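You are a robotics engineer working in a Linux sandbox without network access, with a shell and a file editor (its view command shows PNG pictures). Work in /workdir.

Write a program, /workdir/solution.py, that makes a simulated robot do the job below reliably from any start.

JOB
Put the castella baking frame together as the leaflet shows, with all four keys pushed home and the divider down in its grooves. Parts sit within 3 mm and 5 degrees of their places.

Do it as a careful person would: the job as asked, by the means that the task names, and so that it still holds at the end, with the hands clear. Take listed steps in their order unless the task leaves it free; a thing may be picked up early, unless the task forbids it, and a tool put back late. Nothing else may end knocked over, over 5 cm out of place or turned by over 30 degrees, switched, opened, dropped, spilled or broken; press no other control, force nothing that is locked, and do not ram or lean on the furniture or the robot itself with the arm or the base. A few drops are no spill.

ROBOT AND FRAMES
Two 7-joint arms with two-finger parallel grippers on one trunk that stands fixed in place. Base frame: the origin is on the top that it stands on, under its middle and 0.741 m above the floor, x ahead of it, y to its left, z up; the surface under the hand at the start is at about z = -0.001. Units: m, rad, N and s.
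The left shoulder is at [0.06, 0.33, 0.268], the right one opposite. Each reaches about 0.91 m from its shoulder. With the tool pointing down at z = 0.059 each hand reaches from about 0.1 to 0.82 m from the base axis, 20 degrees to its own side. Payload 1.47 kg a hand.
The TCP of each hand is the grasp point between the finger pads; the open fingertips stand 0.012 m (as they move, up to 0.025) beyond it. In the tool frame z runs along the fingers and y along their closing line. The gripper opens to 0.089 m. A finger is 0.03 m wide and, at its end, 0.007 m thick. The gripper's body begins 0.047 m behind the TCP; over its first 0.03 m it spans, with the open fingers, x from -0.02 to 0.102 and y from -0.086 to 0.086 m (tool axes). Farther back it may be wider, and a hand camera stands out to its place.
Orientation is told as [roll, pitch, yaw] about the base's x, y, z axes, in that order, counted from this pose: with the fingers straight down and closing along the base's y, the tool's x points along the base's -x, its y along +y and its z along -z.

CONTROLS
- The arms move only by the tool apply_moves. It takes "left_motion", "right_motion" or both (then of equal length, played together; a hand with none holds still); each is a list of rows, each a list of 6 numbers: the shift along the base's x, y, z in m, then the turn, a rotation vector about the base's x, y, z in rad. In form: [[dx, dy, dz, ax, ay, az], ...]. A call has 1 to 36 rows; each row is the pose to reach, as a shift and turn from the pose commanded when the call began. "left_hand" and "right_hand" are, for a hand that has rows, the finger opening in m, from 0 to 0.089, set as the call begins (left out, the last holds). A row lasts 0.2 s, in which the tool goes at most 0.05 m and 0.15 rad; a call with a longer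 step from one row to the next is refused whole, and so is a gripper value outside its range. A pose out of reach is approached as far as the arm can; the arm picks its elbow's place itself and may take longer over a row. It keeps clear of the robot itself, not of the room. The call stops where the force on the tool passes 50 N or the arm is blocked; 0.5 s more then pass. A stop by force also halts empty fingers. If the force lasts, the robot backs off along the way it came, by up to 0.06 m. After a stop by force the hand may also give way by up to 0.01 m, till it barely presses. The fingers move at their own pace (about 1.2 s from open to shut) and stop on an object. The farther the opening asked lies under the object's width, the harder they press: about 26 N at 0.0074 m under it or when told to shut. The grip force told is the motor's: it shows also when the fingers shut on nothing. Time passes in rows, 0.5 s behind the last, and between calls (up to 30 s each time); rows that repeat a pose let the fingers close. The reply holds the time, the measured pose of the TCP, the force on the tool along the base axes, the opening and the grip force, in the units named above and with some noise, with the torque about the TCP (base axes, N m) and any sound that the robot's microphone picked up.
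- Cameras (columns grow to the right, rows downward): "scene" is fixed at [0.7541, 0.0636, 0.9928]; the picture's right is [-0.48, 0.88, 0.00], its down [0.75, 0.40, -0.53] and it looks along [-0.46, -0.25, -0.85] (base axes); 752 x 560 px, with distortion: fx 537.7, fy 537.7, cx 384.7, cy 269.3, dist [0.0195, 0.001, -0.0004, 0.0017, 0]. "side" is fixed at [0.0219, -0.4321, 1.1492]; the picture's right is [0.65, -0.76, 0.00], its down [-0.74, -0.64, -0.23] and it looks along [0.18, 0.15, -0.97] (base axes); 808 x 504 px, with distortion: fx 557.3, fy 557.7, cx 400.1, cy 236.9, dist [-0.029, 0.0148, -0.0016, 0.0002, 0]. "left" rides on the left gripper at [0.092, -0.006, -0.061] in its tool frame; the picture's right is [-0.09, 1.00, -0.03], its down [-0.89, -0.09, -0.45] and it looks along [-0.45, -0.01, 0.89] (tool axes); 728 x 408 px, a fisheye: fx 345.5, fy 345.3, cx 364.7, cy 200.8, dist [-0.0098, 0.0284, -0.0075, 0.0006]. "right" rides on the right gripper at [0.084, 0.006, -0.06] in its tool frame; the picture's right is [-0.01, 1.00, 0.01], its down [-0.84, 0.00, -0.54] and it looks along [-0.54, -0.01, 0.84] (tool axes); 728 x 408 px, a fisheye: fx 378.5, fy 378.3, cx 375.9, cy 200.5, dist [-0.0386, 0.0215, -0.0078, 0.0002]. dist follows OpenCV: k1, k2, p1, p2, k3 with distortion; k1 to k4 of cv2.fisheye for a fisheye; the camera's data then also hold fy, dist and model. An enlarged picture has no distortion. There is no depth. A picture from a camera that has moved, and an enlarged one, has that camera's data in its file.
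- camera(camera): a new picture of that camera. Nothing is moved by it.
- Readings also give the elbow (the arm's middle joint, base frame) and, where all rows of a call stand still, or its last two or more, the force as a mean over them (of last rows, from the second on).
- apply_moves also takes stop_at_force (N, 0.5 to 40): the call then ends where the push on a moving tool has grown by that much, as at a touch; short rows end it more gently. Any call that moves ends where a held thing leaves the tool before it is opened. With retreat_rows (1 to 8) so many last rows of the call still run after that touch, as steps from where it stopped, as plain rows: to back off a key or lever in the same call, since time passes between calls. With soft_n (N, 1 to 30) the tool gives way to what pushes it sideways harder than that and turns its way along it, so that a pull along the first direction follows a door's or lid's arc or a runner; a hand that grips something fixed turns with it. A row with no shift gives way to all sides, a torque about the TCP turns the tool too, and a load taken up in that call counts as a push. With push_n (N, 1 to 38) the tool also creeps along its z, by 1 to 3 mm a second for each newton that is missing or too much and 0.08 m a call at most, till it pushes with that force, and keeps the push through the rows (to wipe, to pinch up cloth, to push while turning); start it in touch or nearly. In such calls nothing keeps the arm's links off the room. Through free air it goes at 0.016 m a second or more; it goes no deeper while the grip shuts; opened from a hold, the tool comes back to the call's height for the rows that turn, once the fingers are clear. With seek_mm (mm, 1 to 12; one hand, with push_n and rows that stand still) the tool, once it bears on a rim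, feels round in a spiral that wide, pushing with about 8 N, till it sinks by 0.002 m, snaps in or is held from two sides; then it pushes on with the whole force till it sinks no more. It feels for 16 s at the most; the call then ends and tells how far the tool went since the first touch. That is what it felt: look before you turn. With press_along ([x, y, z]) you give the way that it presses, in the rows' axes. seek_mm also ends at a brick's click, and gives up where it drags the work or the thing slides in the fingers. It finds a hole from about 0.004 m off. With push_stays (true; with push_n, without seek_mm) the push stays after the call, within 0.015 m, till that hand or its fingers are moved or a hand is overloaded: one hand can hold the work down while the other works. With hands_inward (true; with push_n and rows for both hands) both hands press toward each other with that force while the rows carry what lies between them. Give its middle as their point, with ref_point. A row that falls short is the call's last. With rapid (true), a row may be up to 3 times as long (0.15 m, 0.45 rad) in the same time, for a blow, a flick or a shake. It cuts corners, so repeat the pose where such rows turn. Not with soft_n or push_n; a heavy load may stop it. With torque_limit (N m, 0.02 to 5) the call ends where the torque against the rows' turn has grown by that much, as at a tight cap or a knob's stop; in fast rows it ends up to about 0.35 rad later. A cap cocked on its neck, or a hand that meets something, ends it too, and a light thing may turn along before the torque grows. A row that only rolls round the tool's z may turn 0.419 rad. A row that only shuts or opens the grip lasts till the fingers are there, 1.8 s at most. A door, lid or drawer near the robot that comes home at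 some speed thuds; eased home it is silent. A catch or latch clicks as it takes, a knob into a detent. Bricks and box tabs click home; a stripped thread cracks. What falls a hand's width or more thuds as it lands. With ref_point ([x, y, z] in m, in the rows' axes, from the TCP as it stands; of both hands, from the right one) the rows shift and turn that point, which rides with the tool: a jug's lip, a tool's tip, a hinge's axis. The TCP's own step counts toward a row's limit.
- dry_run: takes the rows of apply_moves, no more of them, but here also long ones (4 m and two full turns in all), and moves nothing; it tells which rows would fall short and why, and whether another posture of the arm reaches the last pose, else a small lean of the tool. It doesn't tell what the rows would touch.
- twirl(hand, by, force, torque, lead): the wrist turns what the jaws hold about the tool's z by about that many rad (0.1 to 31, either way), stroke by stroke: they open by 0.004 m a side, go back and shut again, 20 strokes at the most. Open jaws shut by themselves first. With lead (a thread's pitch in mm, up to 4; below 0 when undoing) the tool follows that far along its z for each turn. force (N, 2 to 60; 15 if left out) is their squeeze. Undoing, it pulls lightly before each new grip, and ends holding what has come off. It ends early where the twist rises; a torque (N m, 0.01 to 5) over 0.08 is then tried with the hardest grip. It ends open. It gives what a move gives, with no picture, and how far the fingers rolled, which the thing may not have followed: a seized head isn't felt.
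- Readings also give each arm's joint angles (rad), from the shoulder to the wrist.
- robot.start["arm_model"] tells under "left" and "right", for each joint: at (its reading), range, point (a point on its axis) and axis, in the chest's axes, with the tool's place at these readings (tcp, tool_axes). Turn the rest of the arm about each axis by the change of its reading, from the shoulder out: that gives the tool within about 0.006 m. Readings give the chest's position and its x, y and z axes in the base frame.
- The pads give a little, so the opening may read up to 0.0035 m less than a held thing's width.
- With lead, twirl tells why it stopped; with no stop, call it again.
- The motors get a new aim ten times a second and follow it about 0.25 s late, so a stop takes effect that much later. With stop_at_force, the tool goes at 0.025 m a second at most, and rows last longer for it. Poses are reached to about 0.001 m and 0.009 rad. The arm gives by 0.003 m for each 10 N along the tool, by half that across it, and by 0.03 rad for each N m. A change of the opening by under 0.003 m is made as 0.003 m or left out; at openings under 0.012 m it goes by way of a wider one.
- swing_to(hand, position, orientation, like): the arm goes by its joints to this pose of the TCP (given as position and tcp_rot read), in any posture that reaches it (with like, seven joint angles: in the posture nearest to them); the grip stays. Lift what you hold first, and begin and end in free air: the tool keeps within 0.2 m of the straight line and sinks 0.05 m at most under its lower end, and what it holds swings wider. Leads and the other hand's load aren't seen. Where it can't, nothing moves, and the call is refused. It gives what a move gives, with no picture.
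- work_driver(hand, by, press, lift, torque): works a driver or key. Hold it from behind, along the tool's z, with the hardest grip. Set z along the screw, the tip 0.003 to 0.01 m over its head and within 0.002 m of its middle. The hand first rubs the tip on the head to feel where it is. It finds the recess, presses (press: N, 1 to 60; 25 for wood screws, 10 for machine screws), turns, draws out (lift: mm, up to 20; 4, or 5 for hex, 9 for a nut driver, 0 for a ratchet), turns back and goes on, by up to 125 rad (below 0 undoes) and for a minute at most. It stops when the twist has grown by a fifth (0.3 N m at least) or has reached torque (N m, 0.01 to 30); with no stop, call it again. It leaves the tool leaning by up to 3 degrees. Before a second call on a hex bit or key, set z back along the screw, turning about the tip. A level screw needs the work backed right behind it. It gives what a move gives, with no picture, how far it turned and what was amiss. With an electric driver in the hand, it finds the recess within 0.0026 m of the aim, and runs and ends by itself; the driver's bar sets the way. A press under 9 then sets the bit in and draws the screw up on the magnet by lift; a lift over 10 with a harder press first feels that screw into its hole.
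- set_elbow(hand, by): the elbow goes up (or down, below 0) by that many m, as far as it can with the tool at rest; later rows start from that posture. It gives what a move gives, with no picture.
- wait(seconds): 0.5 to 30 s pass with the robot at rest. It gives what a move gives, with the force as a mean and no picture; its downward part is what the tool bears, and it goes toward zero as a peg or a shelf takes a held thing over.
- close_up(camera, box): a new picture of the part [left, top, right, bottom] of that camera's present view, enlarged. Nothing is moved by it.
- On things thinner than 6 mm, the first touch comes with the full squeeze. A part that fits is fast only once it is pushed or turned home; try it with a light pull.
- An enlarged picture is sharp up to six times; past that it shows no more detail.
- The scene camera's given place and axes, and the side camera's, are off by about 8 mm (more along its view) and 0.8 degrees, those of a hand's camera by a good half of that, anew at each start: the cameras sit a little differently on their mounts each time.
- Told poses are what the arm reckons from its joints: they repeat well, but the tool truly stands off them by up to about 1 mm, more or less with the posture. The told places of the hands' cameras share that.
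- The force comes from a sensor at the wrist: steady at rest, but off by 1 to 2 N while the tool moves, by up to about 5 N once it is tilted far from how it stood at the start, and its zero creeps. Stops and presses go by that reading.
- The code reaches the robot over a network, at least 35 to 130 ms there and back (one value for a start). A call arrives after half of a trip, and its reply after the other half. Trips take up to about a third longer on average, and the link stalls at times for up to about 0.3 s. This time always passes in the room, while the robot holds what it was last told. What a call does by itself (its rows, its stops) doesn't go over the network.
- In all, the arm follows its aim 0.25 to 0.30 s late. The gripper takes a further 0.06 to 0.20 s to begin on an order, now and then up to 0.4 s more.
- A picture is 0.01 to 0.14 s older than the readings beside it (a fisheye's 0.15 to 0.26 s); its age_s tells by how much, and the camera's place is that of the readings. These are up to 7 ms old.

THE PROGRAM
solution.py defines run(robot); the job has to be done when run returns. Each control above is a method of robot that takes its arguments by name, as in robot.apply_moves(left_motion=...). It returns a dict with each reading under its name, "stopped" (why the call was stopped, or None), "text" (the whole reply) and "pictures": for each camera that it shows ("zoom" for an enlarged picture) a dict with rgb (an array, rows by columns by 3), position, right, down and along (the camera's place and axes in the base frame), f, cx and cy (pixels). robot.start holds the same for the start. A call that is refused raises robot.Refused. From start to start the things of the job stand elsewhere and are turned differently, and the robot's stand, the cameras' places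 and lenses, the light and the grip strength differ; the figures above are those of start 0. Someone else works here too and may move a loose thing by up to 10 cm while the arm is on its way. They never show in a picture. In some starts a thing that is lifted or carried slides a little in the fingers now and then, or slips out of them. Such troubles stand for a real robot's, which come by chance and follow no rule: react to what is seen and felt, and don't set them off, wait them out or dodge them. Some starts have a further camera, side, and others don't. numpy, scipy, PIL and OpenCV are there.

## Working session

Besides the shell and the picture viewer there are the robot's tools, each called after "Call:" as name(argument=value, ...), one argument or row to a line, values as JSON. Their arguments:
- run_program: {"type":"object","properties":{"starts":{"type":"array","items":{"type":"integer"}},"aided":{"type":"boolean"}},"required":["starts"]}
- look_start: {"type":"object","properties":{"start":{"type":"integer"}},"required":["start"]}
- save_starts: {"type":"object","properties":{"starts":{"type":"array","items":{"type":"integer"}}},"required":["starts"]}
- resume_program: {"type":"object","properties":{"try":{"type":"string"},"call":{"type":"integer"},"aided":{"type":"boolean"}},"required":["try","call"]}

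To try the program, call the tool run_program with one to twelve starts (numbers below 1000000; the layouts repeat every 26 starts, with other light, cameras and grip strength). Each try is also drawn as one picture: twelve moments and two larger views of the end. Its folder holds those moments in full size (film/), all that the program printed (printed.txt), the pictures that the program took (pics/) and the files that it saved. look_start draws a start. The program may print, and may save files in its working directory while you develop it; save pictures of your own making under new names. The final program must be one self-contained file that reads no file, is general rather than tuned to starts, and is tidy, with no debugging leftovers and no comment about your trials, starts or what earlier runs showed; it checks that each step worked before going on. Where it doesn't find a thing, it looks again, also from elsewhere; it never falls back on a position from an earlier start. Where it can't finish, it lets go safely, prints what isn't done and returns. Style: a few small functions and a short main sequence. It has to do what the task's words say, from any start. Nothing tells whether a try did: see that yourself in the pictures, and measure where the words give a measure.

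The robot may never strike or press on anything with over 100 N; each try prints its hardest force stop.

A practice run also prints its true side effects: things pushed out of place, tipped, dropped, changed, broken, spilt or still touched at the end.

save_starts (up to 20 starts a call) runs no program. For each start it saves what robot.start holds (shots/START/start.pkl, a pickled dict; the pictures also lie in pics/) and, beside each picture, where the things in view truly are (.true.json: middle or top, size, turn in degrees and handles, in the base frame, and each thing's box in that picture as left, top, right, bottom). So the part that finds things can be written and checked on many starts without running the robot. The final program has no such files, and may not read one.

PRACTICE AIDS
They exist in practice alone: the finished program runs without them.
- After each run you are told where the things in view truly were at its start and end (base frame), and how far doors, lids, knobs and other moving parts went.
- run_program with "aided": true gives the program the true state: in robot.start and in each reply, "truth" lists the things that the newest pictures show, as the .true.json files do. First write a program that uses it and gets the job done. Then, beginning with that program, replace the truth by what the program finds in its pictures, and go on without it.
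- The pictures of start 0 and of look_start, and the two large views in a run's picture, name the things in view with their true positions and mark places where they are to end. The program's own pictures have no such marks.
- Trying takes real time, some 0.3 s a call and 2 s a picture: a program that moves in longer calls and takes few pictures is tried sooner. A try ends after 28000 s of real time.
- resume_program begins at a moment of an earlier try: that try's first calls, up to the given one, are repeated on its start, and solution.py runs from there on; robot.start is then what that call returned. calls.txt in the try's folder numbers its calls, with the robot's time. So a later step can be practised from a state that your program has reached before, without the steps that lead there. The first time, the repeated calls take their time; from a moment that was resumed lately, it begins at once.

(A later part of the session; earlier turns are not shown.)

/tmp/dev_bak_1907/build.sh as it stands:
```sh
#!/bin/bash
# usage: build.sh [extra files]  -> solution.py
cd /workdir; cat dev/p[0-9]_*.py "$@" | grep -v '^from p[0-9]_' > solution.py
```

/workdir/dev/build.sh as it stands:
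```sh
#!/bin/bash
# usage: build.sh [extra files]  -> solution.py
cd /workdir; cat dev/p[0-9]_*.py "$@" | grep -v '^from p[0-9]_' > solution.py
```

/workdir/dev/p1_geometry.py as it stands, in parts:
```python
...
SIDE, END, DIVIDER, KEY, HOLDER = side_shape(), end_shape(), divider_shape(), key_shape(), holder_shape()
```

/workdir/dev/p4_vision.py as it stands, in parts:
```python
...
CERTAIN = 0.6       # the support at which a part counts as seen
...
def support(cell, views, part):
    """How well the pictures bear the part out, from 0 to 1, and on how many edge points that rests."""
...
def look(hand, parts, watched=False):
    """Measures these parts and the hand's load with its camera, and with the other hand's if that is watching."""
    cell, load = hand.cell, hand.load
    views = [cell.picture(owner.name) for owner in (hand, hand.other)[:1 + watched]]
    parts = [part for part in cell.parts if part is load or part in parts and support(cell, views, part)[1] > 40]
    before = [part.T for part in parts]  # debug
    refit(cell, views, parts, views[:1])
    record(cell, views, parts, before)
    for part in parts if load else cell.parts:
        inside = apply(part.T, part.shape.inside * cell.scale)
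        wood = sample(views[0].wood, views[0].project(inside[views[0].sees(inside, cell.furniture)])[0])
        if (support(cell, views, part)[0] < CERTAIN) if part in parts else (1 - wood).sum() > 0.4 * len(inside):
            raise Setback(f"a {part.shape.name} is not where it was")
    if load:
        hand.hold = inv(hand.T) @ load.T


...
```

```bash
cd /workdir && cat dev/p6_assembly.py; cat dev/dbg.py
```

```text
from p5_handling import *


# ---------------------------------------------------------------- the frame

class Seat:
    """Where a part belongs in the frame (mm and quarter turns), and from how far off it is slid there."""

    def __init__(self, shape, at, quarters, run=0, limits=(3, 2.5, 2, 0.06)):
        self.shape, self.at, self.turn = shape, np.array(at) * MM, Z * quarters * np.pi / 2
        self.run, self.limits = run * MM, limits

    def pose(self, cell, frame=None, out=0.0):
        frame = cell.base.T @ pose(0.064 * cell.scale * Y) if frame is None else frame
        return frame @ pose((self.at + out * self.run * Y) * cell.scale, self.turn)

    def facing(self, cell, part, out=0.0):
        """The seat's pose, turned the way round that the part is."""
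        poses = self.pose(cell, out=out) @ self.shape.alike
        return poses[np.argmin(norm(change(poses, part.T), axis=1))]

    def holds(self, cell, limits=None):
        """The part that is within the limits (mm along, across and up the frame, and rad) of the seat, if any."""
        for part in cell.of(self.shape):
            way = change(self.facing(cell, part), part.T)
            if (np.r_[abs(way[:3] @ cell.base.T[:3, :3]) / MM, norm(way[3:])] < (limits or self.limits)).all():
                return part
        return None

    def zone(self, cell, frame=None):
        """The room that the part and the fingers beside it pass through."""
        half = abs(pose(turn=self.turn)[:3, :3]) @ self.shape.half
        low, high = (self.at - half) / MM - 16, (self.at + half + self.run * Y) / MM + 16
        return placed(MIDDLE.pose(cell, frame) @ pose(turn=-MIDDLE.turn), boxes(*np.c_[low, high]), cell.scale)


FIRST_SIDE = Seat(SIDE, (0, -64, 0), 0)
ENDS = [Seat(END, (x, 0, 0), 1, run=66) for x in (-100, 100)]
SECOND_SIDE = Seat(SIDE, (0, 64, 0), 2, run=64, limits=(1.3, 2, 2, 0.02))
KEYS = [Seat(KEY, (x, 84 * s, 16.3), s, limits=(8, 8, 2.2, 0.2)) for x, s in ((-100, -1), (100, 1), (100, -1), (-100, 1))]
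MIDDLE = Seat(DIVIDER, (0, 0, 0), 1, limits=(5, 5, 1.8, 0.1))
WALLS = [FIRST_SIDE, *ENDS, SECOND_SIDE]
PATIENCE = 12       # how many rounds may start with equally many parts left


def plan_joint(cell, seat, frame, start, obstacles):
    """Grasps for one hand to steady the first side while the other slides a part from `start` to its seat."""
    base, goal = FIRST_SIDE.pose(cell, frame), seat.pose(cell, frame)
    stroke = axis(base, 1) * dot(axis(base, 1), place(goal) - place(start))

    def usable(hand, shape, T, shifts):
        every = grasps(cell, shape, T)
        square = near(every.approach @ every.hold, np.eye(4), MM, 0.01) & (every.opening > every.width + 0.012)
        every = pick(every, square)
        tools = moved((T @ every.approach)[:, None], shifts)
        kept = within_reach(hand, tools[:, :2]).all(1)
        for k in range(len(shifts[:2])):
            kept[kept] = room_from_above(hand, tools[kept, k], every.opening[kept], obstacles) > 0.003
        angles = hand.joints(tools[kept])
        angles = np.concatenate([angles, angles[:, -1:] - np.c_[[0.12, 0.25]] * np.eye(7)[0]], 1)      # swinging in from its side
        return pick(every, kept), hand.body(hand.tool_at(angles), angles, 0.04)

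    best = np.inf,
    for worker in cell.hands:
        pushes, pushing = usable(worker, seat.shape, start, np.array([stroke, NIL, stroke + HOVER * Z, HOVER * Z]))
        stays, staying = usable(worker.other, SIDE, base, np.array([NIL]))
        awkward = stays.cost + 20 * abs(place(stays.approach)[:, 0] - seat.at[0])
        for k in np.argsort(awkward):
            better = np.flatnonzero(1.5 * pushes.cost + awkward[k] < best[0])
            for stage in range(pushing.shape[1]):
                better = better[gap(pushing[better, stage], claimed(staying[k, 0]), 0.018) >= 0.018] if len(better) else better
            for j in better[:1]:
                best = 1.5 * pushes.cost[j] + awkward[k], worker, pick(pushes, j), pick(stays, k)
    if np.isinf(best[0]):
        raise Setback(f"the hands have no room to slide the {seat.shape.name} home")
    return best


def plan_site(cell):
    """The long side to begin with and the frame's pose: in reach of both hands, with the fewest parts to move."""
    x, y, quarter = choices(np.arange(-0.3, 0.3, 0.02), np.arange(-0.07, 0.071, 0.014), np.arange(4))
    sides, ends = cell.of(SIDE), cell.of(END)
    frames = cell.settled(SIDE, cell.board @ pose(x * X + y * Y, quarter * np.pi / 2 * Z))
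    frames = np.concatenate([frames, [upright(side) @ pose(0.064 * cell.scale * Y) for side in sides]])
    feet = np.array([(x, y, 0) for x in (-115, 115) for y in (-80, 140)]) * MM * cell.scale
    zones = np.stack([seat.zone(cell, frames) for seat in WALLS], 1)
    fixed = np.concatenate([grown(cell.bulk(cell.of(HOLDER)), 0.02), TRUNK, *(hand.column for hand in cell.hands)])
    free = (cell.on_board(apply(frames, feet), 0.008).all(1) & (gap(zones, fixed) > 0).all(1)
            & (gap(zones, cell.furniture) > -0.008).all(1) & (frames[:, 2, 2] > 0.99))
    frames, zones = frames[free], zones[free]
    crossing = {part: (gap(zones, cell.bulk([part]), 0.05) < 0.04 * part.fallen) * (1 + part.fallen) for part in cell.parts}
    spans = np.array([norm((place(frames) - hand.shoulder)[:, :2], axis=1) for hand in cell.hands])
    crowding = -12 * gap(zones, cell.bulk(cell.of(HOLDER) + cell.of(DIVIDER)), 0.08).min(1).clip(0)
    drawbacks, sites = crowding + 60 * ((spans - 0.47) ** 2).sum(0), []
    for (first, second), pair, order in itertools.product(*map(itertools.permutations, (sides, ends, (1, 2)))):
        turns = {part: k for k, part in enumerate((first, *pair, second))}
        moves = sum(crossing[part][:, [0, *order, 3][:turns.get(part, 4)]].max(1, initial=0) for part in cell.parts)
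        cost = moves + ~near(FIRST_SIDE.pose(cell, frames), upright(first), MM, 0.01) + drawbacks
        sites += [(cost[k], k, first) for k in np.argsort(cost)[:60]]
    plans, tried = [], []
    for cost, k, first in sorted(sites, key=lambda site: site[0]):
        if len(plans) < 4 and not any(near(frames[k], frames[j], 0.045, 0.3) for j in tried):
            tried.append(k)
            if strain := attempt(rehearse, cell, frames[k]):
                plans.append((cost + 0.25 * strain, first, frames[k]))
            note("site", cost, strain, place(frames[k]), axis(frames[k], 1))
    if not plans:
        raise Setback("there is no place to build the frame")
    return min(plans, key=lambda plan: plan[0])[1:]


def pairings(cell, holes):
    """The least awkward ways to share the holes out among the keys, and how awkward they are."""
    def awkward(hand, poses):
        tools = poses[:, None] @ every.approach
        usable = within_reach(hand, tools)
        room = np.zeros(usable.shape)
        room[usable] = room_from_above(hand, tools[usable], np.full(usable.sum(), 0.04), hand.other.parked)
        return every.cost / 2 + 0.04 / room.clip(1e-6)

    every, starts = grasps(cell, KEY, holes[0]), np.array([key.T for key in cell.of(KEY)])
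    effort = np.where(near(starts[:, None], holes, 0.012, 0.25), -5, 30)
    for hand in cell.hands:
        taking = awkward(hand, starts) * (starts[:, 2, 2:3] > 0.9)
        effort = np.minimum(effort, (taking[:, None] + awkward(hand, holes)).min(2))
    orders = np.array(list(itertools.permutations(range(len(holes)))))
    efforts = effort[np.arange(len(starts)), orders].sum(1)
    return orders[efforts < efforts.min() + 1], efforts.min()


def rehearse(cell, frame):
    """How awkward it would be to build the frame at this pose."""
    fixed = cell.bulk(cell.of(HOLDER) + cell.of(KEY))
    joints = [plan_joint(cell, seat, frame, seat.pose(cell, frame, 1), fixed)[0] for seat in WALLS[1:]]
    return sum(joints) + pairings(cell, np.array([seat.pose(cell, frame) for seat in KEYS]))[1]


def upright(part):
    """The part's pose, taken the way round that has its z axis upward."""
    poses = part.T @ part.shape.alike
    return poses[np.argmax(poses[:, 2, 2])]


def make_room(cell, zone, part):
    """Moves what else stands loose in the zone to free places on the board; returns whether it could."""
    cleared = True
    for other in loose(cell):
        if other is not part and gap(cell.bulk([other]), zone) < -0.003:
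            spots = free_spots(cell, other, other.T)
            spots = spots[gap(placed(spots, other.shape.bulk, cell.scale), zone) > 0]
            if len(spots) and (held := lift(cell, other, spots[:60:5])):
                set_down(*held)
            else:
                cleared = False
    return cleared


def fetch(cell, goals, zone=boxes()):
    """Clears the zone and lifts the first part that can be had for one of its goals, if need be after making room around it."""
    for margin, part in itertools.product((0, 0.07), goals):
        if margin:
            make_room(cell, grown(cell.bulk([part]), margin), part)
        if (make_room(cell, zone, part) or make_room(cell, zone, None)) and (held := lift(cell, part, goals[part])):
            return held
    raise Setback(f"there is no way to get the {part.shape.name} to its place")


def on_track(cell, seat):
    """The part that stands ready for its seat or is partly in it."""
    return cell.base and seat.holds(cell, (14, seat.run / MM + 24, 3, 0.2))


def built(cell):
    """The walls that are in the frame or on their way into it."""
    return [part for seat in WALLS if (part := on_track(cell, seat))]


def loose(cell):
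    """The parts that are neither in the frame nor in the holder."""
    return [part for part in cell.parts if part not in (*built(cell), cell.base and MIDDLE.holds(cell)) and part.shape is not HOLDER
            and not (part.shape is KEY and part.T[2, 2] > 0.9)]


def find_frame(cell):
    """Takes as the frame's first side the one with the most walls at it, once it has any."""
    def walls_at(side):
        side.T, cell.base = upright(side), side
        return len(built(cell)) + 0.1 * sum(bool(seat.holds(cell)) for seat in ENDS) + 0.05 * (side is former)

    former = cell.base
    if walls_at(max(cell.of(SIDE), key=walls_at)) < 2:
        cell.base = None


def account_for_keys(cell):
    """Where a key was not found, shifts the fallen planks that may hide it before the next search."""
    if len(cell.of(KEY)) < len(KEYS):
        make_room(cell, cell.bulk(part for part in loose(cell) if part.fallen and part.shape is not KEY), None)
        raise Setback("a key is nowhere to be seen")


def lay_first_side(cell):
    """Step 1: one long side stands where there is room to build."""
    side, frame = (cell.base, None) if cell.base else plan_site(cell)
    cell.site = np.concatenate([seat.zone(cell, frame) for seat in (*WALLS, MIDDLE)])
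    if not near(FIRST_SIDE.pose(cell, frame), upright(side), MM, 0.01):
        set_down(*fetch(cell, {side: FIRST_SIDE.pose(cell, frame)[None]}, FIRST_SIDE.zone(cell, frame)))
    side.T, cell.base = upright(side), side


def join(cell, seats):
    """Steps 2 and 3: each part is stood in front of its seat and slid home."""
    def bother(choice):
        seat, part = choice
        return (sum(gap(cell.bulk([other]), seat.zone(cell)) < -0.003 for other in loose(cell) if other is not part)
                + 3 * min(gap(cell.bulk([part]), wall.zone(cell)) for wall in open_seats))

    for _ in range(len(seats) + 3):
        open_seats = [seat for seat in seats if not seat.holds(cell)]
        if not open_seats:
            return
        ready = [(seat, on_track(cell, seat)) for seat in open_seats if on_track(cell, seat)]
        spare = [part for part in loose(cell) if part.shape is seats[0].shape]
        seat, part = ready[0] if ready else min(itertools.product(open_seats, spare), key=bother)
        if ready:
            make_room(cell, seat.zone(cell), part)
        else:
            set_down(*fetch(cell, {part: seat.pose(cell, out=1)[None]}, seat.zone(cell)))
        slide_home(cell, seat, part)
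    raise Setback(f"a {seats[0].shape.name} does not go home")


def way_home(cell, seat, part):
    """The poses that the part slides through. The second side goes on askew, so as to catch one tenon after the other."""
    goal, (along, outward) = seat.facing(cell, part), cell.base.T[:3, :2].T
    out = dot(outward, place(part.T) - place(goal))
    way = [moved(goal, outward * out)]
    if seat is SECOND_SIDE and out > 0.036 * cell.scale:
        ends = [on_track(cell, end).T for end in ENDS]
        tips = [place(T) + axis(T, 0) * np.sign(dot(axis(T, 0), outward)) * 0.1125 * cell.scale for T in ends]
        asides, outs = (tips - place(goal)) @ along - np.array([-0.1, 0.1]) * cell.scale, (tips - place(goal)) @ outward
        note("tips", asides / MM, outs / MM)
        way = []
        for aside, depths in zip(asides.repeat(2), np.array([(-6, -15), (8, -6), (8, -6), (12, 10)]) * MM):
            first, second = outs - depths
            way.append(moved(goal, along * aside + outward * (first + second) / 2, Z * (second - first) / 0.2 / cell.scale))
    return way + [moved(goal, outward * min(out, 0.015)), moved(goal, -0.0015 * outward)]


def slide_home(cell, seat, part):
    """One hand steadies the first side while the other slides the part along the board into its seat."""
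    cost, hand, push, stay = plan_joint(cell, seat, None, part.T, cell.bulk(p for p in cell.parts if p is not part))
    note("joint", hand.name, cost, place(push.approach), axis(push.approach, 2), place(stay.approach), axis(stay.approach, 2))
    study(hand.other, built(cell))
    way = np.array(way_home(cell, seat, part)) @ inv(part.T)
    take(hand.other, cell.base, stay)
    take(hand, part, push)
    for tool in way @ hand.aim:
        stopped = hand.glide(tool, 0.003, stop_at_force=7)
        note("slid", bool(stopped), change(tool, hand.T) / MM, hand.reading("ft_force"), hand.other.reading("ft_force"))
        if stopped:
            break
    release(hand)
    release(hand.other)
    withdraw(hand)
    withdraw(hand.other)
    study(hand, built(cell))
    note("home", change(seat.facing(cell, part), part.T)[:3] @ cell.base.T[:3, :3] / MM)


def key_hole(cell, seat):
    """Where the key belongs, going by the tenon and the side that it sits between."""
    T = seat.pose(cell)
    end, side = (min(cell.of(shape), key=lambda part: norm(place(part.T) - place(T))) for shape in (END, SIDE))
    off_end, off_side = (dot(place(T) - place(part.T), axis(part.T, 1)) for part in (end, side))
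    return moved(T, -off_end * axis(end.T, 1) - (off_side + 0.02 * cell.scale) * axis(side.T, 1))


def grooves(cell):
    """Where the divider belongs, going by the two grooves."""
    a, b = (place(side.T) for side in cell.of(SIDE))
    return framed((a + b) / 2, unit(b - a), np.cross(Z, unit(b - a)), Z)


def lower_into(hand, seat, where, stages):
    """Lowers the load to where(), through the stages (mm aside and above), and pushes it home; the other hand watches."""
    cell, part = hand.cell, hand.load

    def tool(aside, above):
        return moved(where() @ pose(aside * MM * X), above * MM * cell.scale * Z) @ inv(hand.hold)

    walls, (hover, mouth, entered) = built(cell), stages
    for _ in range(5):
        hand.travel(tool(*hover))
        watched = watch(hand, place(part.T) - part.shape.half[2] * Z)
        look(hand, walls, watched)
        note("aim", watched, change(hand.aim, tool(*hover)) / MM)
        if near(hand.aim, tool(*hover), 0.012, 0.15):
            hand.glide(tool(*hover), 0.004)
            if not any(hand.glide(tool(*stage), step, stop_at_force=5) for stage, step in ((mouth, 0.004), (entered, 0.0015))):
                break
            note("blocked", change(where(), part.T) / MM, hand.reading("ft_force"))
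            hand.glide(tool(*hover), 0.008)
    else:
        raise Setback(f"the {part.shape.name} does not enter its place")
    hand.glide(tool(0, -3), 0.003, stop_at_force=14)
    note("pushed", change(where(), part.T) / MM, hand.reading("ft_force"))
    release(hand)
    hand.glide(moved(hand.aim, hover[1] * MM * Z), 0.015)
    part.T = where()
    look(hand, walls + [part], watched)
    note("seated", change(where(), part.T) / MM)
    if not seat.holds(cell):
        raise Setback(f"the {part.shape.name} did not go home")
    part.T, part.resting = where(), True


def insert_keys(cell):
    """Step 4: the keys go down through the tenons, flat side to the frame; fallen and far keys go first."""
    def ease(key):
        return key.T[2, 2] / 2 - min(norm(place(key.T) - hand.shoulder) for hand in cell.hands) + cell.rng.exponential(3 * cell.unrest)

    while vacant := [k for k, seat in enumerate(KEYS) if not seat.holds(cell)]:
        holes = np.array([key_hole(cell, seat) for seat in KEYS])
        goals = {key: holes[np.intersect1d(options, vacant)] for key, options in zip(cell.of(KEY), pairings(cell, holes)[0].T)}
        spare = sorted((key for key in goals if len(goals[key])), key=ease)
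        stuck = [key for key in spare if gap(placed(holes[vacant], KEY.bulk, cell.scale), cell.bulk([key])).min() < 0]
        hand, goal = fetch(cell, {key: goals[key] for key in stuck or spare})
        seat = KEYS[np.argmin(norm(place(holes - goal), axis=1))]
        lower_into(hand, seat, lambda: key_hole(cell, seat), ((2, 75), (1, 46), (0.7, 32)))


def insert_divider(cell):
    """Step 5: the divider goes down its grooves."""
    if not MIDDLE.holds(cell):
        hand, goal = fetch(cell, {cell.of(DIVIDER)[0]: grooves(cell)[None]})
        flip = inv(grooves(cell)) @ goal
        lower_into(hand, MIDDLE, lambda: grooves(cell) @ flip, ((0, 84), (0, 74), (0, 60)))


def undone(cell):
    """The names of the parts that are not in their places."""
    return [seat.shape.name for seat in (*WALLS, *KEYS, MIDDLE) if not (cell.base and seat.holds(cell))]


def run(robot):
    cell = Cell(robot)
    cell.find_bench([cell.view(name, picture) for name, picture in robot.start["pictures"].items()])
    rounds = collections.Counter()
    while rounds[left := len(undone(cell))] < PATIENCE:
        cell.unrest = 0.04 * rounds[left]
        rounds[left] += 1
        try:
            survey(cell)
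            find_frame(cell)
            if not undone(cell):
                break
            account_for_keys(cell)
            lay_first_side(cell)
            join(cell, ENDS)
            join(cell, [SECOND_SIDE])
            insert_keys(cell)
            insert_divider(cell)
        except (Setback, robot.Refused) as setback:
            note("SETBACK", *(f.name for f in traceback.extract_tb(setback.__traceback__)[1:]))
            print(f"Setback: {setback}.")
            for hand in cell.hands:
                attempt(let_go, hand)
    for hand in cell.hands:
        attempt(hand.park)
    print(f"Not in place: {', '.join(undone(cell))}." if undone(cell) else "The frame is together.")


# ================= development only
import pickle, time, traceback
np.set_printoptions(precision=2, suppress=True, linewidth=200)
DBG = dict(calls=0, truth=[], log=[], t0=time.time(), looks=0, quiet=False)
SHAPES = {'long frame side': SIDE, 'short frame end': END, 'loaf divider': DIVIDER, 'frame key': KEY, 'key holder': HOLDER}


def note(*a):
    def f(x):
        if isinstance(x, (float, np.floating)):
            return '%.3g' % x
        if isinstance(x, list) and x and isinstance(x[0], (float, np.floating)):
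            return str(np.array(x))
        return str(x)
    if not DBG['quiet']:
        print('#%d' % DBG['calls'], *map(f, a), flush=True)


def true_error(part):
    c = [t for t in DBG['truth'] if SHAPES.get(t['name']) is part.shape and 'size' in t]
    if not c:
        return None
    t = min(c, key=lambda t: norm(t['centre'] - place(part.T)))
    yaw = np.degrees(np.arctan2(part.T[1, 0], part.T[0, 0])) - t['yaw'] - (0 if part.shape is SIDE else 90)
    return np.r_[(place(part.T) - t['centre']) / MM, (yaw + 90) % (360 if part.shape is KEY else 180) - 90, t['tilt']].round(1)


def state_of(cell):
    return dict(parts=[(p.shape.name, p.T.copy(), p.resting) for p in cell.parts], level=cell.level, scale=cell.scale,
                board=(cell.board, cell.board_half, cell.furniture), calibrated=cell.calibrated,
                base=cell.parts.index(cell.base) if cell.base in cell.parts else None,
                cams={n: (c.error, c.tint) for n, c in cell.cameras.items()},
                hands=[(cell.parts.index(h.load) if h.load in cell.parts else None, h.hold, h.aim, None, h.parked) for h in cell.hands],
                reply={k: v for k, v in cell.reply.items() if k != 'pictures'})


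def restore(cell, s):
    by = {x.name: x for x in SHAPES.values()}
    cell.parts = [Part(by[n], T, r) for n, T, r in s['parts']]
    cell.level, cell.scale, cell.calibrated = s['level'], s['scale'], s['calibrated']
    cell.board, cell.board_half, cell.furniture = s['board']
    cell.base = None if s['base'] is None else cell.parts[s['base']]
    for n, (e, t) in s['cams'].items():
        cell.cameras[n].error, cell.cameras[n].tint = e, t
    for h, (k, *rest) in zip(cell.hands, s['hands']):
        h.load = None if k is None else cell.parts[k]
        h.hold, h.aim, h.nest, h.parked = rest
    cell.reply = s['reply']


def record(cell, views, parts, before=None):
    note('look', views[0].camera.name, len(views), 'pic', len(DBG['log']), 'view', views[-1].error / MM)
    for p, T in zip(parts, before or [p.T for p in parts]):
        note('    ', p.shape.name, 'moved', (change(T, p.T) / MM).round(1), 'sup %.2f/%d' % support(cell, views, p), 'err', true_error(p))


class Spy:
    def __init__(self, robot):
        self.robot, self.start, self.Refused = robot, robot.start, robot.Refused

    def __getattr__(self, name):
        def call(**arguments):
            DBG['calls'] += 1
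            reply = getattr(self.robot, name)(**arguments)
            if reply.get('pictures'):
                DBG['truth'] = reply.get('truth', [])
                DBG['log'].append((DBG['calls'], reply['pictures'], DBG['truth'], state_of(DBG['cell'])))
            if reply.get('stopped'):
                note('STOP', name, reply['stopped'])
            for row in reply.get('text', '').splitlines():
                if 'sound' in row.lower() or 'heard' in row.lower():
                    note('SOUND', row)
            return reply
        return call


_cell_init, _run = Cell.__init__, run


def _init(self, robot):
    DBG['cell'] = self
    _cell_init(self, robot)


Cell.__init__ = _init


def run(robot):
    import io, contextlib
    out = io.StringIO()
    try:
        with contextlib.redirect_stdout(out):
            _run(Spy(robot))
    except Exception:
        out.write(traceback.format_exc()[-900:])
    open('notes.txt', 'w').write(out.getvalue())
    pickle.dump((robot.start, DBG['log']), open('log.pkl', 'wb'))
    print(*[row[:200] for row in out.getvalue().splitlines() if not row.startswith('#')][-14:], sep='\n')
    print('calls', DBG['calls'], 'pictures', len(DBG['log']), 'real %.0f cpu %.0f' % (time.time() - DBG['t0'], time.process_time()))
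```

```bash
cd /workdir && python - <<'E'
p='dev/p4_vision.py'
s=open(p).read()
old="        if (support(cell, views, part)[0] < CERTAIN) if part in parts else"
new="        least = CERTAIN - 0.1 * (part.shape is KEY and part.resting)\n        if (support(cell, views, part)[0] < least) if part in parts else"
assert old in s
open(p,'w').write(s.replace(old,new))
E
cat tmp/all.sh; dev/build.sh dev/dbg.py; time bash tmp/all.sh 2>&1 | tail -30
```

```text
export OMP_NUM_THREADS=1; P=${1:-tmp/fake.py}
python $P 0 2 4 6 8 10 12 14 16 18 20 22 24 > tmp/f1.txt 2>&1 & python $P 1 3 5 7 9 11 13 15 17 19 21 23 25 > tmp/f2.txt 2>&1; wait
cat tmp/f1.txt tmp/f2.txt | awk '!/ ok / || /False/' | cut -c1-260; echo ok: $(cat tmp/f1.txt tmp/f2.txt | grep -c ' ok ')
ok: 26
real	3m7.199s
user	5m39.646s
sys	0m10.743s
```

Call:
run_program(
  starts=[32,110,128,50,84,58],
  aided=true,
)

```text
start 32: the program ran to its end; ended at 774 s after 372 calls; force stops 0; side effects: none; picture: runs/029_start32/film.png
truly, at the start (base frame, m): long frame side middle [0.474, 0.322, 0.04], turned -174.0 degrees; short frame end middle [0.55, 0.232, 0.04], turned 135.0 degrees; long frame side middle [0.144, 0.157, 0.04], turned -125.0 degrees; loaf divider middle [0.706, 0.264, 0.04], turned 15.0 degrees; frame key middle [0.752, 0.39, 0.055], turned -171.0 degrees; frame key middle [0.762, 0.33, 0.055], turned -171.0 degrees; short frame end middle [0.326, 0.129, 0.04], turned 125.0 degrees; frame key middle [0.772, 0.269, 0.055], turned -171.0 degrees; frame key middle [0.781, 0.209, 0.055], turned -176.0 degrees; leaflet middle [0.385, 0.448, 0.125], turned 15.0 degrees; green prep board middle [0.458, 0.177, -0.001], turned 15.0 degrees; bag sealer power button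 middle [0.307, 0.841, 0.133], slid to -0.0 (shut 0.0, open 0.004)
truly, at the end (base frame, m): long frame side middle [0.395, 0.017, 0.04], turned 15.0 degrees; short frame end middle [0.475, 0.106, 0.04], turned -165.0 degrees; long frame side middle [0.361, 0.143, 0.04], turned -165.0 degrees; loaf divider middle [0.379, 0.08, 0.04], turned 15.0 degrees; frame key middle [0.497, 0.023, 0.057], turned -166.0 degrees; frame key middle [0.453, 0.189, 0.057], turned 15.0 degrees; short frame end middle [0.28, 0.054, 0.04], turned -165.0 degrees; frame key middle [0.258, 0.137, 0.057], turned 15.0 degrees; frame key middle [0.302, -0.029, 0.057], turned -165.0 degrees; leaflet middle [0.385, 0.448, 0.125], turned 15.0 degrees; key holder middle [0.766, 0.303, 0.029], turned -171.0 degrees
truly, parts that move: bag sealer power button slides from 0 (shut) to 4 (open) mm: -0 at the start, -0 to -0 on the way, -0 at the end
Setback: the left hand did not arrive.
The frame is together.
calls 372 pictures 85 real 1389 cpu 74

start 110: the program ran to its end; ended at 716 s after 379 calls; force stops 0; side effects: none; picture: runs/029_start110/film.png
truly, at the start (base frame, m): long frame side middle [0.474, 0.322, 0.04], turned -174.0 degrees; short frame end middle [0.55, 0.232, 0.04], turned 135.0 degrees; long frame side middle [0.144, 0.157, 0.04], turned -125.0 degrees; loaf divider middle [0.706, 0.264, 0.04], turned 15.0 degrees; frame key middle [0.752, 0.39, 0.055], turned -171.0 degrees; frame key middle [0.762, 0.33, 0.055], turned -171.0 degrees; short frame end middle [0.326, 0.129, 0.04], turned 125.0 degrees; frame key middle [0.772, 0.269, 0.055], turned -171.0 degrees; frame key middle [0.781, 0.209, 0.055], turned -176.0 degrees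; leaflet middle [0.385, 0.448, 0.125], turned 15.0 degrees; bag sealer power button middle [0.307, 0.841, 0.133], slid to -0.0 (shut 0.0, open 0.004); green prep board middle [0.458, 0.177, -0.001], turned 15.0 degrees
truly, at the end (base frame, m): long frame side middle [0.447, 0.032, 0.04], turned 14.0 degrees; short frame end middle [0.529, 0.12, 0.04], turned 14.0 degrees; long frame side middle [0.415, 0.158, 0.04], turned -166.0 degrees; loaf divider middle [0.432, 0.094, 0.04], turned -166.0 degrees; frame key middle [0.55, 0.036, 0.057], turned -165.0 degrees; frame key middle [0.508, 0.203, 0.057], turned 15.0 degrees; short frame end middle [0.334, 0.07, 0.04], turned -166.0 degrees; frame key middle [0.313, 0.153, 0.057], turned 14.0 degrees; frame key middle [0.355, -0.013, 0.057], turned -166.0 degrees; leaflet middle [0.385, 0.448, 0.125], turned 15.0 degrees
truly, parts that move: bag sealer power button slides from 0 (shut) to 4 (open) mm: -0 at the start, -0 to -0 on the way, -0 at the end
The frame is together.
calls 379 pictures 89 real 1372 cpu 74

start 128: the program ran to its end; ended at 612 s after 327 calls; force stops 0; side effects: none; picture: runs/029_start128/film.png
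truly, at the start (base frame, m): long frame side middle [0.523, -0.09, 0.046], turned 151.0 degrees; short frame end middle [0.378, -0.185, 0.046], turned 79.0 degrees; long frame side middle [0.817, -0.22, 0.046], turned 95.0 degrees; loaf divider middle [0.214, -0.039, 0.046], turned -4.0 degrees; frame key middle [0.158, -0.114, 0.061], turned 4.0 degrees; frame key middle [0.153, -0.052, 0.061], turned 4.0 degrees; short frame end middle [0.679, -0.171, 0.046], turned -30.0 degrees; frame key middle [0.149, 0.01, 0.061], turned 4.0 degrees; frame key middle [0.145, 0.072, 0.061], turned 4.0 degrees; leaflet middle [0.415, -0.376, 0.131], turned 165.0 degrees; key holder middle [0.151, -0.025, 0.035], turned 4.0 degrees; green prep board middle [0.505, -0.108, 0.004], turned 165.0 degrees
truly, at the end (base frame, m): long frame side middle [0.484, 0.038, 0.046], turned 165.0 degrees; short frame end middle [0.566, -0.052, 0.046], turned 165.0 degrees; long frame side middle [0.45, -0.089, 0.046], turned -15.0 degrees; loaf divider middle [0.467, -0.026, 0.046], turned -15.0 degrees; frame key middle [0.543, -0.136, 0.063], turned 165.0 degrees; frame key middle [0.345, -0.083, 0.063], turned 164.0 degrees; short frame end middle [0.368, 0.001, 0.046], turned 165.0 degrees; frame key middle [0.589, 0.032, 0.063], turned -15.0 degrees; frame key middle [0.391, 0.085, 0.063], turned -15.0 degrees; leaflet middle [0.415, -0.376, 0.131], turned 165.0 degrees; bag sealer power button middle [0.288, -0.756, 0.139], slid to -0.0 (shut 0.0, open 0.004); open biscuit bag middle [0.032, -0.645, 0.119], turned -105.0 degrees
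truly, parts that move: bag sealer power button slides from 0 (shut) to 4 (open) mm: -0 at the start, -0 to -0 on the way, -0 at the end
The frame is together.
calls 327 pictures 79 real 1152 cpu 76

start 50: the program ran to its end; ended at 608 s after 337 calls; force stops 0; side effects: none; picture: runs/029_start50/film.png
truly, at the start (base frame, m): long frame side middle [0.523, -0.09, 0.046], turned 151.0 degrees; short frame end middle [0.378, -0.185, 0.046], turned 79.0 degrees; long frame side middle [0.817, -0.22, 0.046], turned 95.0 degrees; loaf divider middle [0.214, -0.039, 0.046], turned -4.0 degrees; frame key middle [0.158, -0.114, 0.061], turned 4.0 degrees; frame key middle [0.153, -0.052, 0.061], turned 4.0 degrees; short frame end middle [0.679, -0.171, 0.046], turned -30.0 degrees; frame key middle [0.149, 0.01, 0.061], turned 4.0 degrees; frame key middle [0.145, 0.072, 0.061], turned 4.0 degrees; leaflet middle [0.415, -0.376, 0.131], turned 165.0 degrees; key holder middle [0.151, -0.025, 0.035], turned 4.0 degrees; green prep board middle [0.505, -0.108, 0.004], turned 165.0 degrees
truly, at the end (base frame, m): long frame side middle [0.484, 0.034, 0.046], turned 165.0 degrees; short frame end middle [0.565, -0.057, 0.046], turned 165.0 degrees; long frame side middle [0.449, -0.093, 0.046], turned -15.0 degrees; loaf divider middle [0.467, -0.03, 0.046], turned 165.0 degrees; frame key middle [0.542, -0.141, 0.063], turned 165.0 degrees; frame key middle [0.344, -0.087, 0.063], turned 164.0 degrees; short frame end middle [0.367, -0.003, 0.046], turned -15.0 degrees; frame key middle [0.588, 0.028, 0.063], turned -15.0 degrees; frame key middle [0.39, 0.081, 0.063], turned -15.0 degrees; leaflet middle [0.415, -0.376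, 0.131], turned 165.0 degrees; bag sealer power button middle [0.288, -0.756, 0.139], slid to -0.0 (shut 0.0, open 0.004); open biscuit bag middle [0.032, -0.645, 0.119], turned -105.0 degrees
truly, parts that move: bag sealer power button slides from 0 (shut) to 4 (open) mm: -0 at the start, -0 to -0 on the way, -0 at the end
Setback: a long side slipped out of the right hand.
The frame is together.
calls 337 pictures 84 real 1159 cpu 75

start 84: the program ran to its end; ended at 693 s after 338 calls; force stops 0; side effects: none; picture: runs/029_start84/film.png
truly, at the start (base frame, m): long frame side middle [0.474, 0.322, 0.04], turned -174.0 degrees; short frame end middle [0.55, 0.232, 0.04], turned 135.0 degrees; long frame side middle [0.144, 0.158, 0.04], turned -125.0 degrees; loaf divider middle [0.705, 0.264, 0.04], turned 15.0 degrees; frame key middle [0.752, 0.39, 0.055], turned -171.0 degrees; frame key middle [0.762, 0.33, 0.055], turned -171.0 degrees; short frame end middle [0.326, 0.129, 0.04], turned 125.0 degrees; frame key middle [0.772, 0.27, 0.055], turned -171.0 degrees; frame key middle [0.781, 0.209, 0.055], turned -176.0 degrees; leaflet middle [0.385, 0.448, 0.125], turned 15.0 degrees; green prep board middle [0.458, 0.178, -0.001], turned 15.0 degrees; bag sealer power button middle [0.306, 0.841, 0.133], slid to -0.0 (shut 0.0, open 0.004)
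truly, at the end (base frame, m): long frame side middle [0.454, 0.035, 0.04], turned 15.0 degrees; short frame end middle [0.535, 0.125, 0.04], turned -165.0 degrees; long frame side middle [0.421, 0.161, 0.04], turned -165.0 degrees; loaf divider middle [0.438, 0.098, 0.04], turned 15.0 degrees; frame key middle [0.556, 0.042, 0.057], turned -165.0 degrees; frame key middle [0.512, 0.208, 0.057], turned 15.0 degrees; short frame end middle [0.34, 0.072, 0.04], turned 15.0 degrees; frame key middle [0.318, 0.155, 0.057], turned 15.0 degrees; frame key middle [0.362, -0.011, 0.057], turned -166.0 degrees; leaflet middle [0.385, 0.448, 0.125], turned 15.0 degrees
truly, parts that move: bag sealer power button slides from 0 (shut) to 4 (open) mm: -0 at the start, -0 to -0 on the way, -0 at the end
The frame is together.
calls 338 pictures 75 real 1265 cpu 61

start 58: the program ran to its end; ended at 1124 s after 481 calls; force stops 0; side effects: none; picture: runs/029_start58/film.png
truly, at the start (base frame, m): long frame side middle [0.474, 0.322, 0.04], turned -174.0 degrees; short frame end middle [0.55, 0.232, 0.04], turned 135.0 degrees; long frame side middle [0.144, 0.157, 0.04], turned -125.0 degrees; loaf divider middle [0.706, 0.264, 0.04], turned 15.0 degrees; frame key middle [0.752, 0.39, 0.055], turned -171.0 degrees; frame key middle [0.762, 0.33, 0.055], turned -171.0 degrees; short frame end middle [0.326, 0.129, 0.04], turned 125.0 degrees; frame key middle [0.772, 0.269, 0.055], turned -171.0 degrees; frame key middle [0.781, 0.209, 0.055], turned -176.0 degrees; leaflet middle [0.385, 0.448, 0.125], turned 15.0 degrees; green prep board middle [0.458, 0.177, -0.001], turned 15.0 degrees; bag sealer power button middle [0.307, 0.841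, 0.133], slid to -0.0 (shut 0.0, open 0.004)
truly, at the end (base frame, m): long frame side middle [0.451, 0.032, 0.04], turned 15.0 degrees; short frame end middle [0.531, 0.122, 0.04], turned 15.0 degrees; long frame side middle [0.335, 0.234, 0.014], turned -140.0 degrees; loaf divider middle [0.706, 0.264, 0.04], turned 15.0 degrees; frame key middle [0.752, 0.39, 0.055], turned -171.0 degrees; frame key middle [0.762, 0.33, 0.055], turned -171.0 degrees; short frame end middle [0.336, 0.069, 0.04], turned -165.0 degrees; frame key middle [0.772, 0.269, 0.055], turned -171.0 degrees; frame key middle [0.781, 0.209, 0.055], turned -176.0 degrees; green prep board middle [0.458, 0.177, -0.001], turned 15.0 degrees; leaflet middle [0.385, 0.45, 0.125], turned 14.0 degrees; key holder middle [0.767, 0.303, 0.029], turned -171.0 degrees
truly, parts that move: bag sealer power button slides from 0 (shut) to 4 (open) mm: -0 at the start, -0 to -0 on the way, -0 at the end
Setback: the left hand did not arrive.
Setback: a long side slipped out of the right hand.
Setback: there is no way to get the long side to its place.
Setback: the left hand has no clear way.
Setback: the left hand has no clear way.
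Setback: the left hand has no clear way.
Setback: the left hand has no clear way.
Setback: the left hand has no clear way.
Setback: the left hand has no clear way.
Setback: the left hand has no clear way.
Setback: the left hand has no clear way.
Setback: the left hand has no clear way.
Setback: the left hand has no clear way.
Not in place: long side, key, key, key, key, divider.
calls 481 pictures 137 real 2031 cpu 196
```

```bash
cd /workdir; cat tmp/sb.sh tmp/n.sh; bash tmp/sb.sh runs/029_start58 8 2>&1 | cut -c1-220 | head -120
```

```text
#!/bin/bash
# sb.sh run [lines before] : context of each setback
grep -v -E "relocate (long|short|key holder|div)" /workdir/runs/$1/notes.txt | grep -v "^Setback" | grep -B${2:-5} SETBACK | sed -E 's/ +/ /g; s/\[ /[/g; s/moved \[0. 0. 0. 0. 0. 0.\] //' | cut -c1-150
#!/bin/bash
# n.sh run from to [exclude-regex]
awk -v a=$2 -v b=$3 '{ if ($1 ~ /^#/) n=substr($1,2)+0; if (n>=a && n<=b) print }' /workdir/runs/$1/notes.txt | grep -v -E "${4:-relocate}" | sed -E 's/ +/ /g; s/\[ /[/g; s/moved \[0. 0. 0. 0. 0. 0.\] //' | cut -c1-170
grep: /workdir/runs/runs/029_start58/notes.txt: No such file or directory
```

View /workdir/runs/029_start58/film.png

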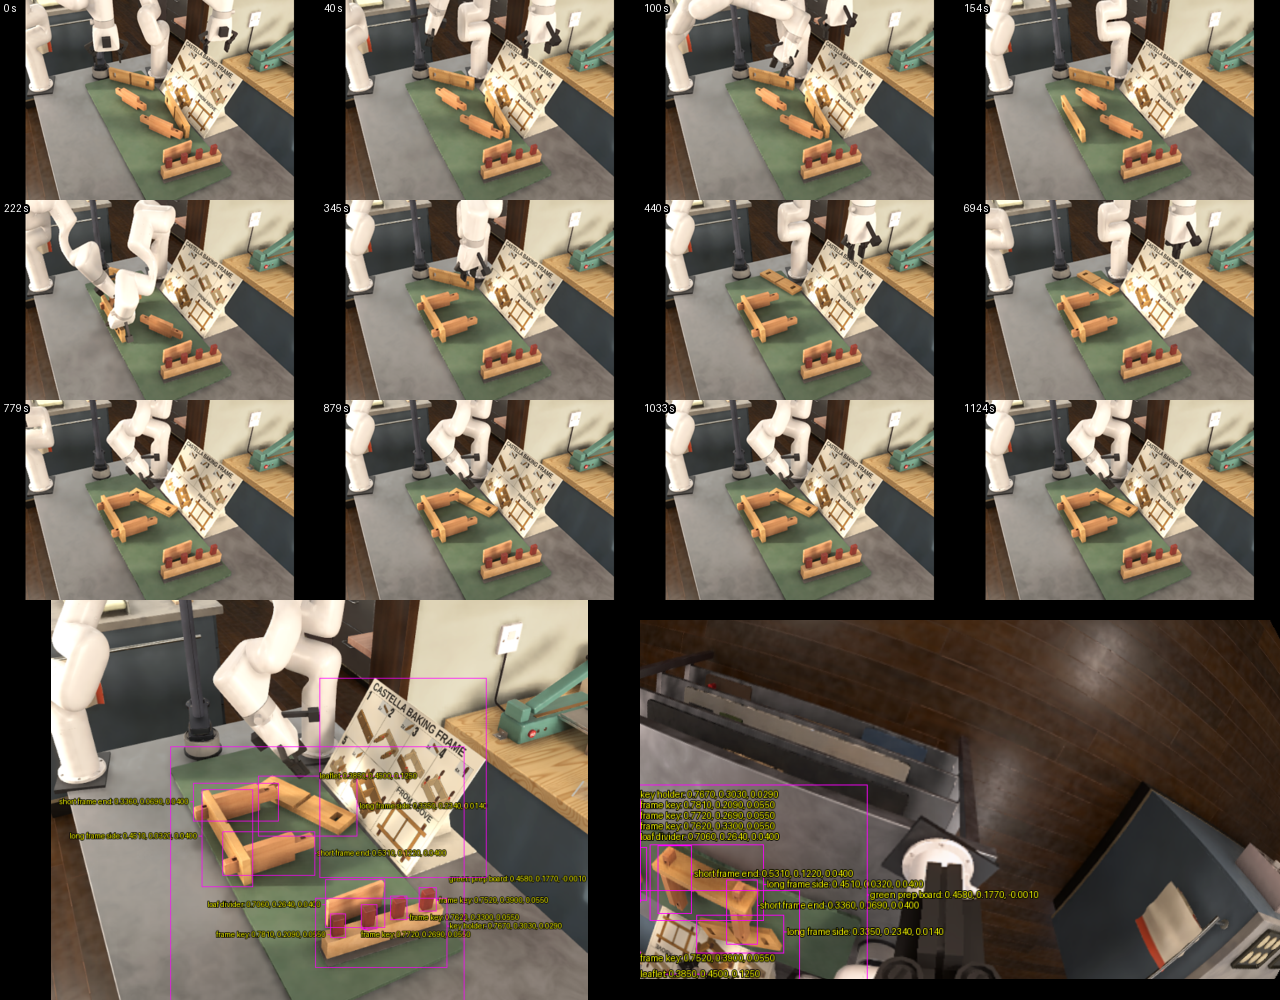

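```bash
cd /workdir && grep -n -E "SETBACK|ASTRAY|REFUSED|STOP|drag|lift|hand over|again|SOUND" runs/029_start58/notes.txt | sed -E 's/ +/ /g' | cut -c1-220 | head -70
```

```text
18:#50 lift long side left 1.79 0.0362 [0. 0. 0.03] [ 0. 0. -1.]
27:#67 lift short end right 1.79 0.0362 [0. 0. 0.03] [ 0. 0. -1.]
59:#110 lift short end left 1.79 0.0362 [0. 0. 0.03] [ 0. 0. -1.]
95:#152 lift long side right 4.18 0.0524 [0.07 0. 0.03] [ 0. -0.18 -0.98]
96:#156 STOP apply_moves stopped in row 3 (left hand): the arm was blocked (forearm on something outside); the commanded pose is now the measured one
97:#156 ASTRAY stopped in row 3 (left hand): the arm was blocked (forearm on something outside); the commanded pose is now the measured one [ 0.17 -0.2 -0.27 1.41 -0.07 1.94 0.07] [-0.2 0.2 0.4]
98:#158 SETBACK join fetch lift take_up park travel
125:#180 lift long side right 3.55 0.0524 [0.02 0. 0.03] [ 0. -0.18 -0.98]
130:#189 STOP swing_to stopped (right hand): the held thing left the tool; the commanded pose is now the measured one
131:#189 SOUND heard: thud
132:#189 SETBACK join set_down travel <genexpr> arrives swing take_reply check_load
160:#214 drag long side left [ 0.07 -0.11 0. ] [ 0.07 0.56 -0.83]
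161:#218 STOP apply_moves stopped in row 9 (left hand): the force on the tool changed by as much as was asked; the commanded pose now lies on the row's line, as far along as the tool got
162:#232 again long side [ -72. 104.83 0. -2630.43 -1717.69 0. ] 0.863 [ 0.2 0.3 1.6 0.2 90. ]
163:#232 drag long side left [ 0.08 -0.1 0. ] [ 0.07 0.56 -0.83]
164:#238 STOP apply_moves stopped in row 9 (left hand): the force on the tool changed by as much as was asked; the commanded pose now lies on the row's line, as far along as the tool got
165:#252 again long side [-81.78 97.56 0. -0. -0. 1.89] 0.86 [-0.1 -0.4 1.6 0.4 90. ]
166:#252 drag long side left [ 0.1 -0.08 0. ] [ 0.07 0.56 -0.83]
167:#258 STOP apply_moves stopped in row 9 (left hand): the force on the tool changed by as much as was asked; the commanded pose now lies on the row's line, as far along as the tool got
168:#272 again long side [ -97.69 81.23 0. 1734.3 -2619.51 -0. ] 0.866 [-0.4 0.5 1.6 -0.3 90. ]
169:#272 drag long side left [ 0.06 -0.11 0. ] [ 0.07 0.56 -0.83]
170:#278 STOP apply_moves stopped in row 9 (left hand): the force on the tool changed by as much as was asked; the commanded pose now lies on the row's line, as far along as the tool got
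171:#292 again long side [ -60.15 104.26 0. -1740.84 2615.16 0. ] 0.874 [ 0.5 -0.1 1.6 -0.4 90. ]
172:#292 SETBACK join fetch
199:#317 drag long side left [0.2 0.04 0. ] [ 0.07 0.56 -0.83]
200:#321 STOP apply_moves stopped in row 9 (left hand): the force on the tool changed by as much as was asked; the commanded pose now lies on the row's line, as far along as the tool got
201:#332 again long side [ -5.67 4.36 0. 2510.28 1888.94 -0. ] 0.839 [ 1.4 -0.1 1.6 0.3 90. ]
202:#332 lift long side left 7.3 0.0888 [-0.03 -0.02 0. ] [0.52 0.85 0. ]
203:#337 SETBACK join fetch lift lift stop_over take_up take travel find_way route
230:#352 lift long side left 6.74 0.0888 [ 0.05 -0.02 0. ] [-0.52 0.85 0. ]
231:#352 SETBACK join fetch lift stop_over take_up take travel find_way route
258:#367 lift long side left 6.73 0.0888 [ 0.05 -0.02 0. ] [-0.52 0.85 0. ]
259:#367 SETBACK join fetch lift stop_over take_up take travel find_way route
286:#383 lift long side left 6.95 0.0888 [ 0.05 -0.02 0. ] [-0.52 0.85 0. ]
287:#383 SETBACK join fetch lift stop_over take_up take travel find_way route
314:#398 lift long side left 6.74 0.0888 [ 0.05 -0.02 0. ] [-0.52 0.85 0. ]
315:#398 SETBACK join fetch lift stop_over take_up take travel find_way route
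342:#415 lift long side left 7.02 0.0818 [ 0.05 -0.02 0. ] [-0.52 0.85 0. ]
343:#416 SETBACK join fetch lift stop_over take_up take travel find_way route
370:#431 lift long side left 7.05 0.0888 [ 0.05 -0.02 0. ] [-0.52 0.85 0. ]
371:#432 SETBACK join fetch lift stop_over take_up take travel find_way route
398:#448 lift long side left 6.78 0.0888 [ 0.05 -0.02 0. ] [-0.52 0.85 0. ]
399:#448 SETBACK join fetch lift stop_over take_up take travel find_way route
426:#464 lift long side left 7.55 0.0818 [ 0.03 -0.02 0. ] [-0.52 0.85 0. ]
427:#465 SETBACK join fetch lift stop_over take_up take travel find_way route
454:#480 lift long side left 6.75 0.0888 [ 0.05 -0.02 0. ] [-0.52 0.85 0. ]
455:#481 SETBACK join fetch lift stop_over take_up take travel find_way route
```

```bash
cd /workdir && grep -n -E "SETBACK|ASTRAY|REFUSED" runs/029_start32/notes.txt | sed -E 's/ +/ /g' | cut -c1-220 | head; grep -E "ASTRAY" runs/02[6-9]*/notes.txt | sed -E 's/ +/ /g' | cut -c1-200
```

```text
97:#163 ASTRAY stopped in row 5 (left hand): the arm was blocked (forearm on something outside); the commanded pose is now the measured one [ 0.06 -0.28 -0.19 1.62 -0.06 1.8 0.06] [ 0.6 0. -0.2]
99:#165 SETBACK join fetch lift take_up park travel
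runs/026_start16/notes.txt:#225 ASTRAY None [ 0.32 0.79 -0.03 0.89 0.8 1.31 1.69] [ 0.1 0.3 -0.3]
runs/027_start32/notes.txt:#6 ASTRAY stopped (left hand): the arm was blocked; the commanded pose is now the measured one [ 0.59 -0.38 0.02 2.09 -0.07 1.6 1.52] [ 0.3 -0.3 -0.1]
runs/027_start32/notes.txt:#10 ASTRAY stopped (left hand): the arm was blocked; the commanded pose is now the measured one [ 0.62 -0.38 0.02 2.06 -0.07 1.67 1.59] [ 0.2 -0.1 -0.1]
runs/027_start32/notes.txt:#14 ASTRAY stopped (left hand): the arm was blocked; the commanded pose is now the measured one [ 0.87 -0.42 0.03 2.18 -0.04 1.61 1.93] [ 0.2 -0.2 -0.1]
runs/027_start32/notes.txt:#21 ASTRAY stopped (left hand): the arm was blocked (forearm on something outside); the commanded pose is now the measured one [ 0.31 -0.72 0.1 2.63 -0.09 0.77 0.27] [ 0.4 -
runs/027_start32/notes.txt:#23 ASTRAY stopped (left hand): the arm was blocked; the commanded pose is now the measured one [ 0.48 -0.64 0.09 2.42 -0.07 1.07 0.69] [ 0. 0. -0.2]
runs/027_start32/notes.txt:#25 ASTRAY stopped (left hand): the arm was blocked (forearm on something outside); the commanded pose is now the measured one [ 0.41 -0.63 0.14 2.29 -0.02 1.19 0.66] [ 0. -
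runs/027_start32/notes.txt:#27 ASTRAY stopped (left hand): the arm was blocked (forearm on something outside); the commanded pose is now the measured one [ 0.52 -0.58 0.13 2.13 -0.03 1.4 0.9 ] [ 0.2 -
runs/027_start32/notes.txt:#29 ASTRAY stopped (left hand): the arm was blocked (forearm on something outside); the commanded pose is now the measured one [ 0.46 -0.54 0.17 1.99 -0.01 1.51 0.89] [ 0.3 
runs/027_start32/notes.txt:#31 ASTRAY stopped (left hand): the arm was blocked; the commanded pose is now the measured one [ 0.53 -0.47 0.17 1.87 -0.02 1.63 1.06] [0. 0. 0.]
runs/027_start32/notes.txt:#36 ASTRAY stopped (left hand): the arm was blocked (forearm on something outside); the commanded pose is now the measured one [ 0.75 -0.37 0.03 1.74 -0.07 2.02 1.72] [0.2 0
runs/027_start32/notes.txt:#40 ASTRAY stopped (left hand): the arm was blocked (forearm on something outside); the commanded pose is now the measured one [ 0.72 -0.4 0.03 2.13 -0.07 1.65 1.72] [ 0. -0
runs/027_start32/notes.txt:#44 ASTRAY stopped (left hand): the arm was blocked; the commanded pose is now the measured one [ 0.68 -0.36 0.04 2.16 -0.06 1.55 1.67] [ 0.2 0.4 -0.3]
runs/029_start32/notes.txt:#163 ASTRAY stopped in row 5 (left hand): the arm was blocked (forearm on something outside); the commanded pose is now the measured one [ 0.06 -0.28 -0.19 1.62 -0.06 1.8 0.
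runs/029_start58/notes.txt:#156 ASTRAY stopped in row 3 (left hand): the arm was blocked (forearm on something outside); the commanded pose is now the measured one [ 0.17 -0.2 -0.27 1.41 -0.07 1.94 0.
```

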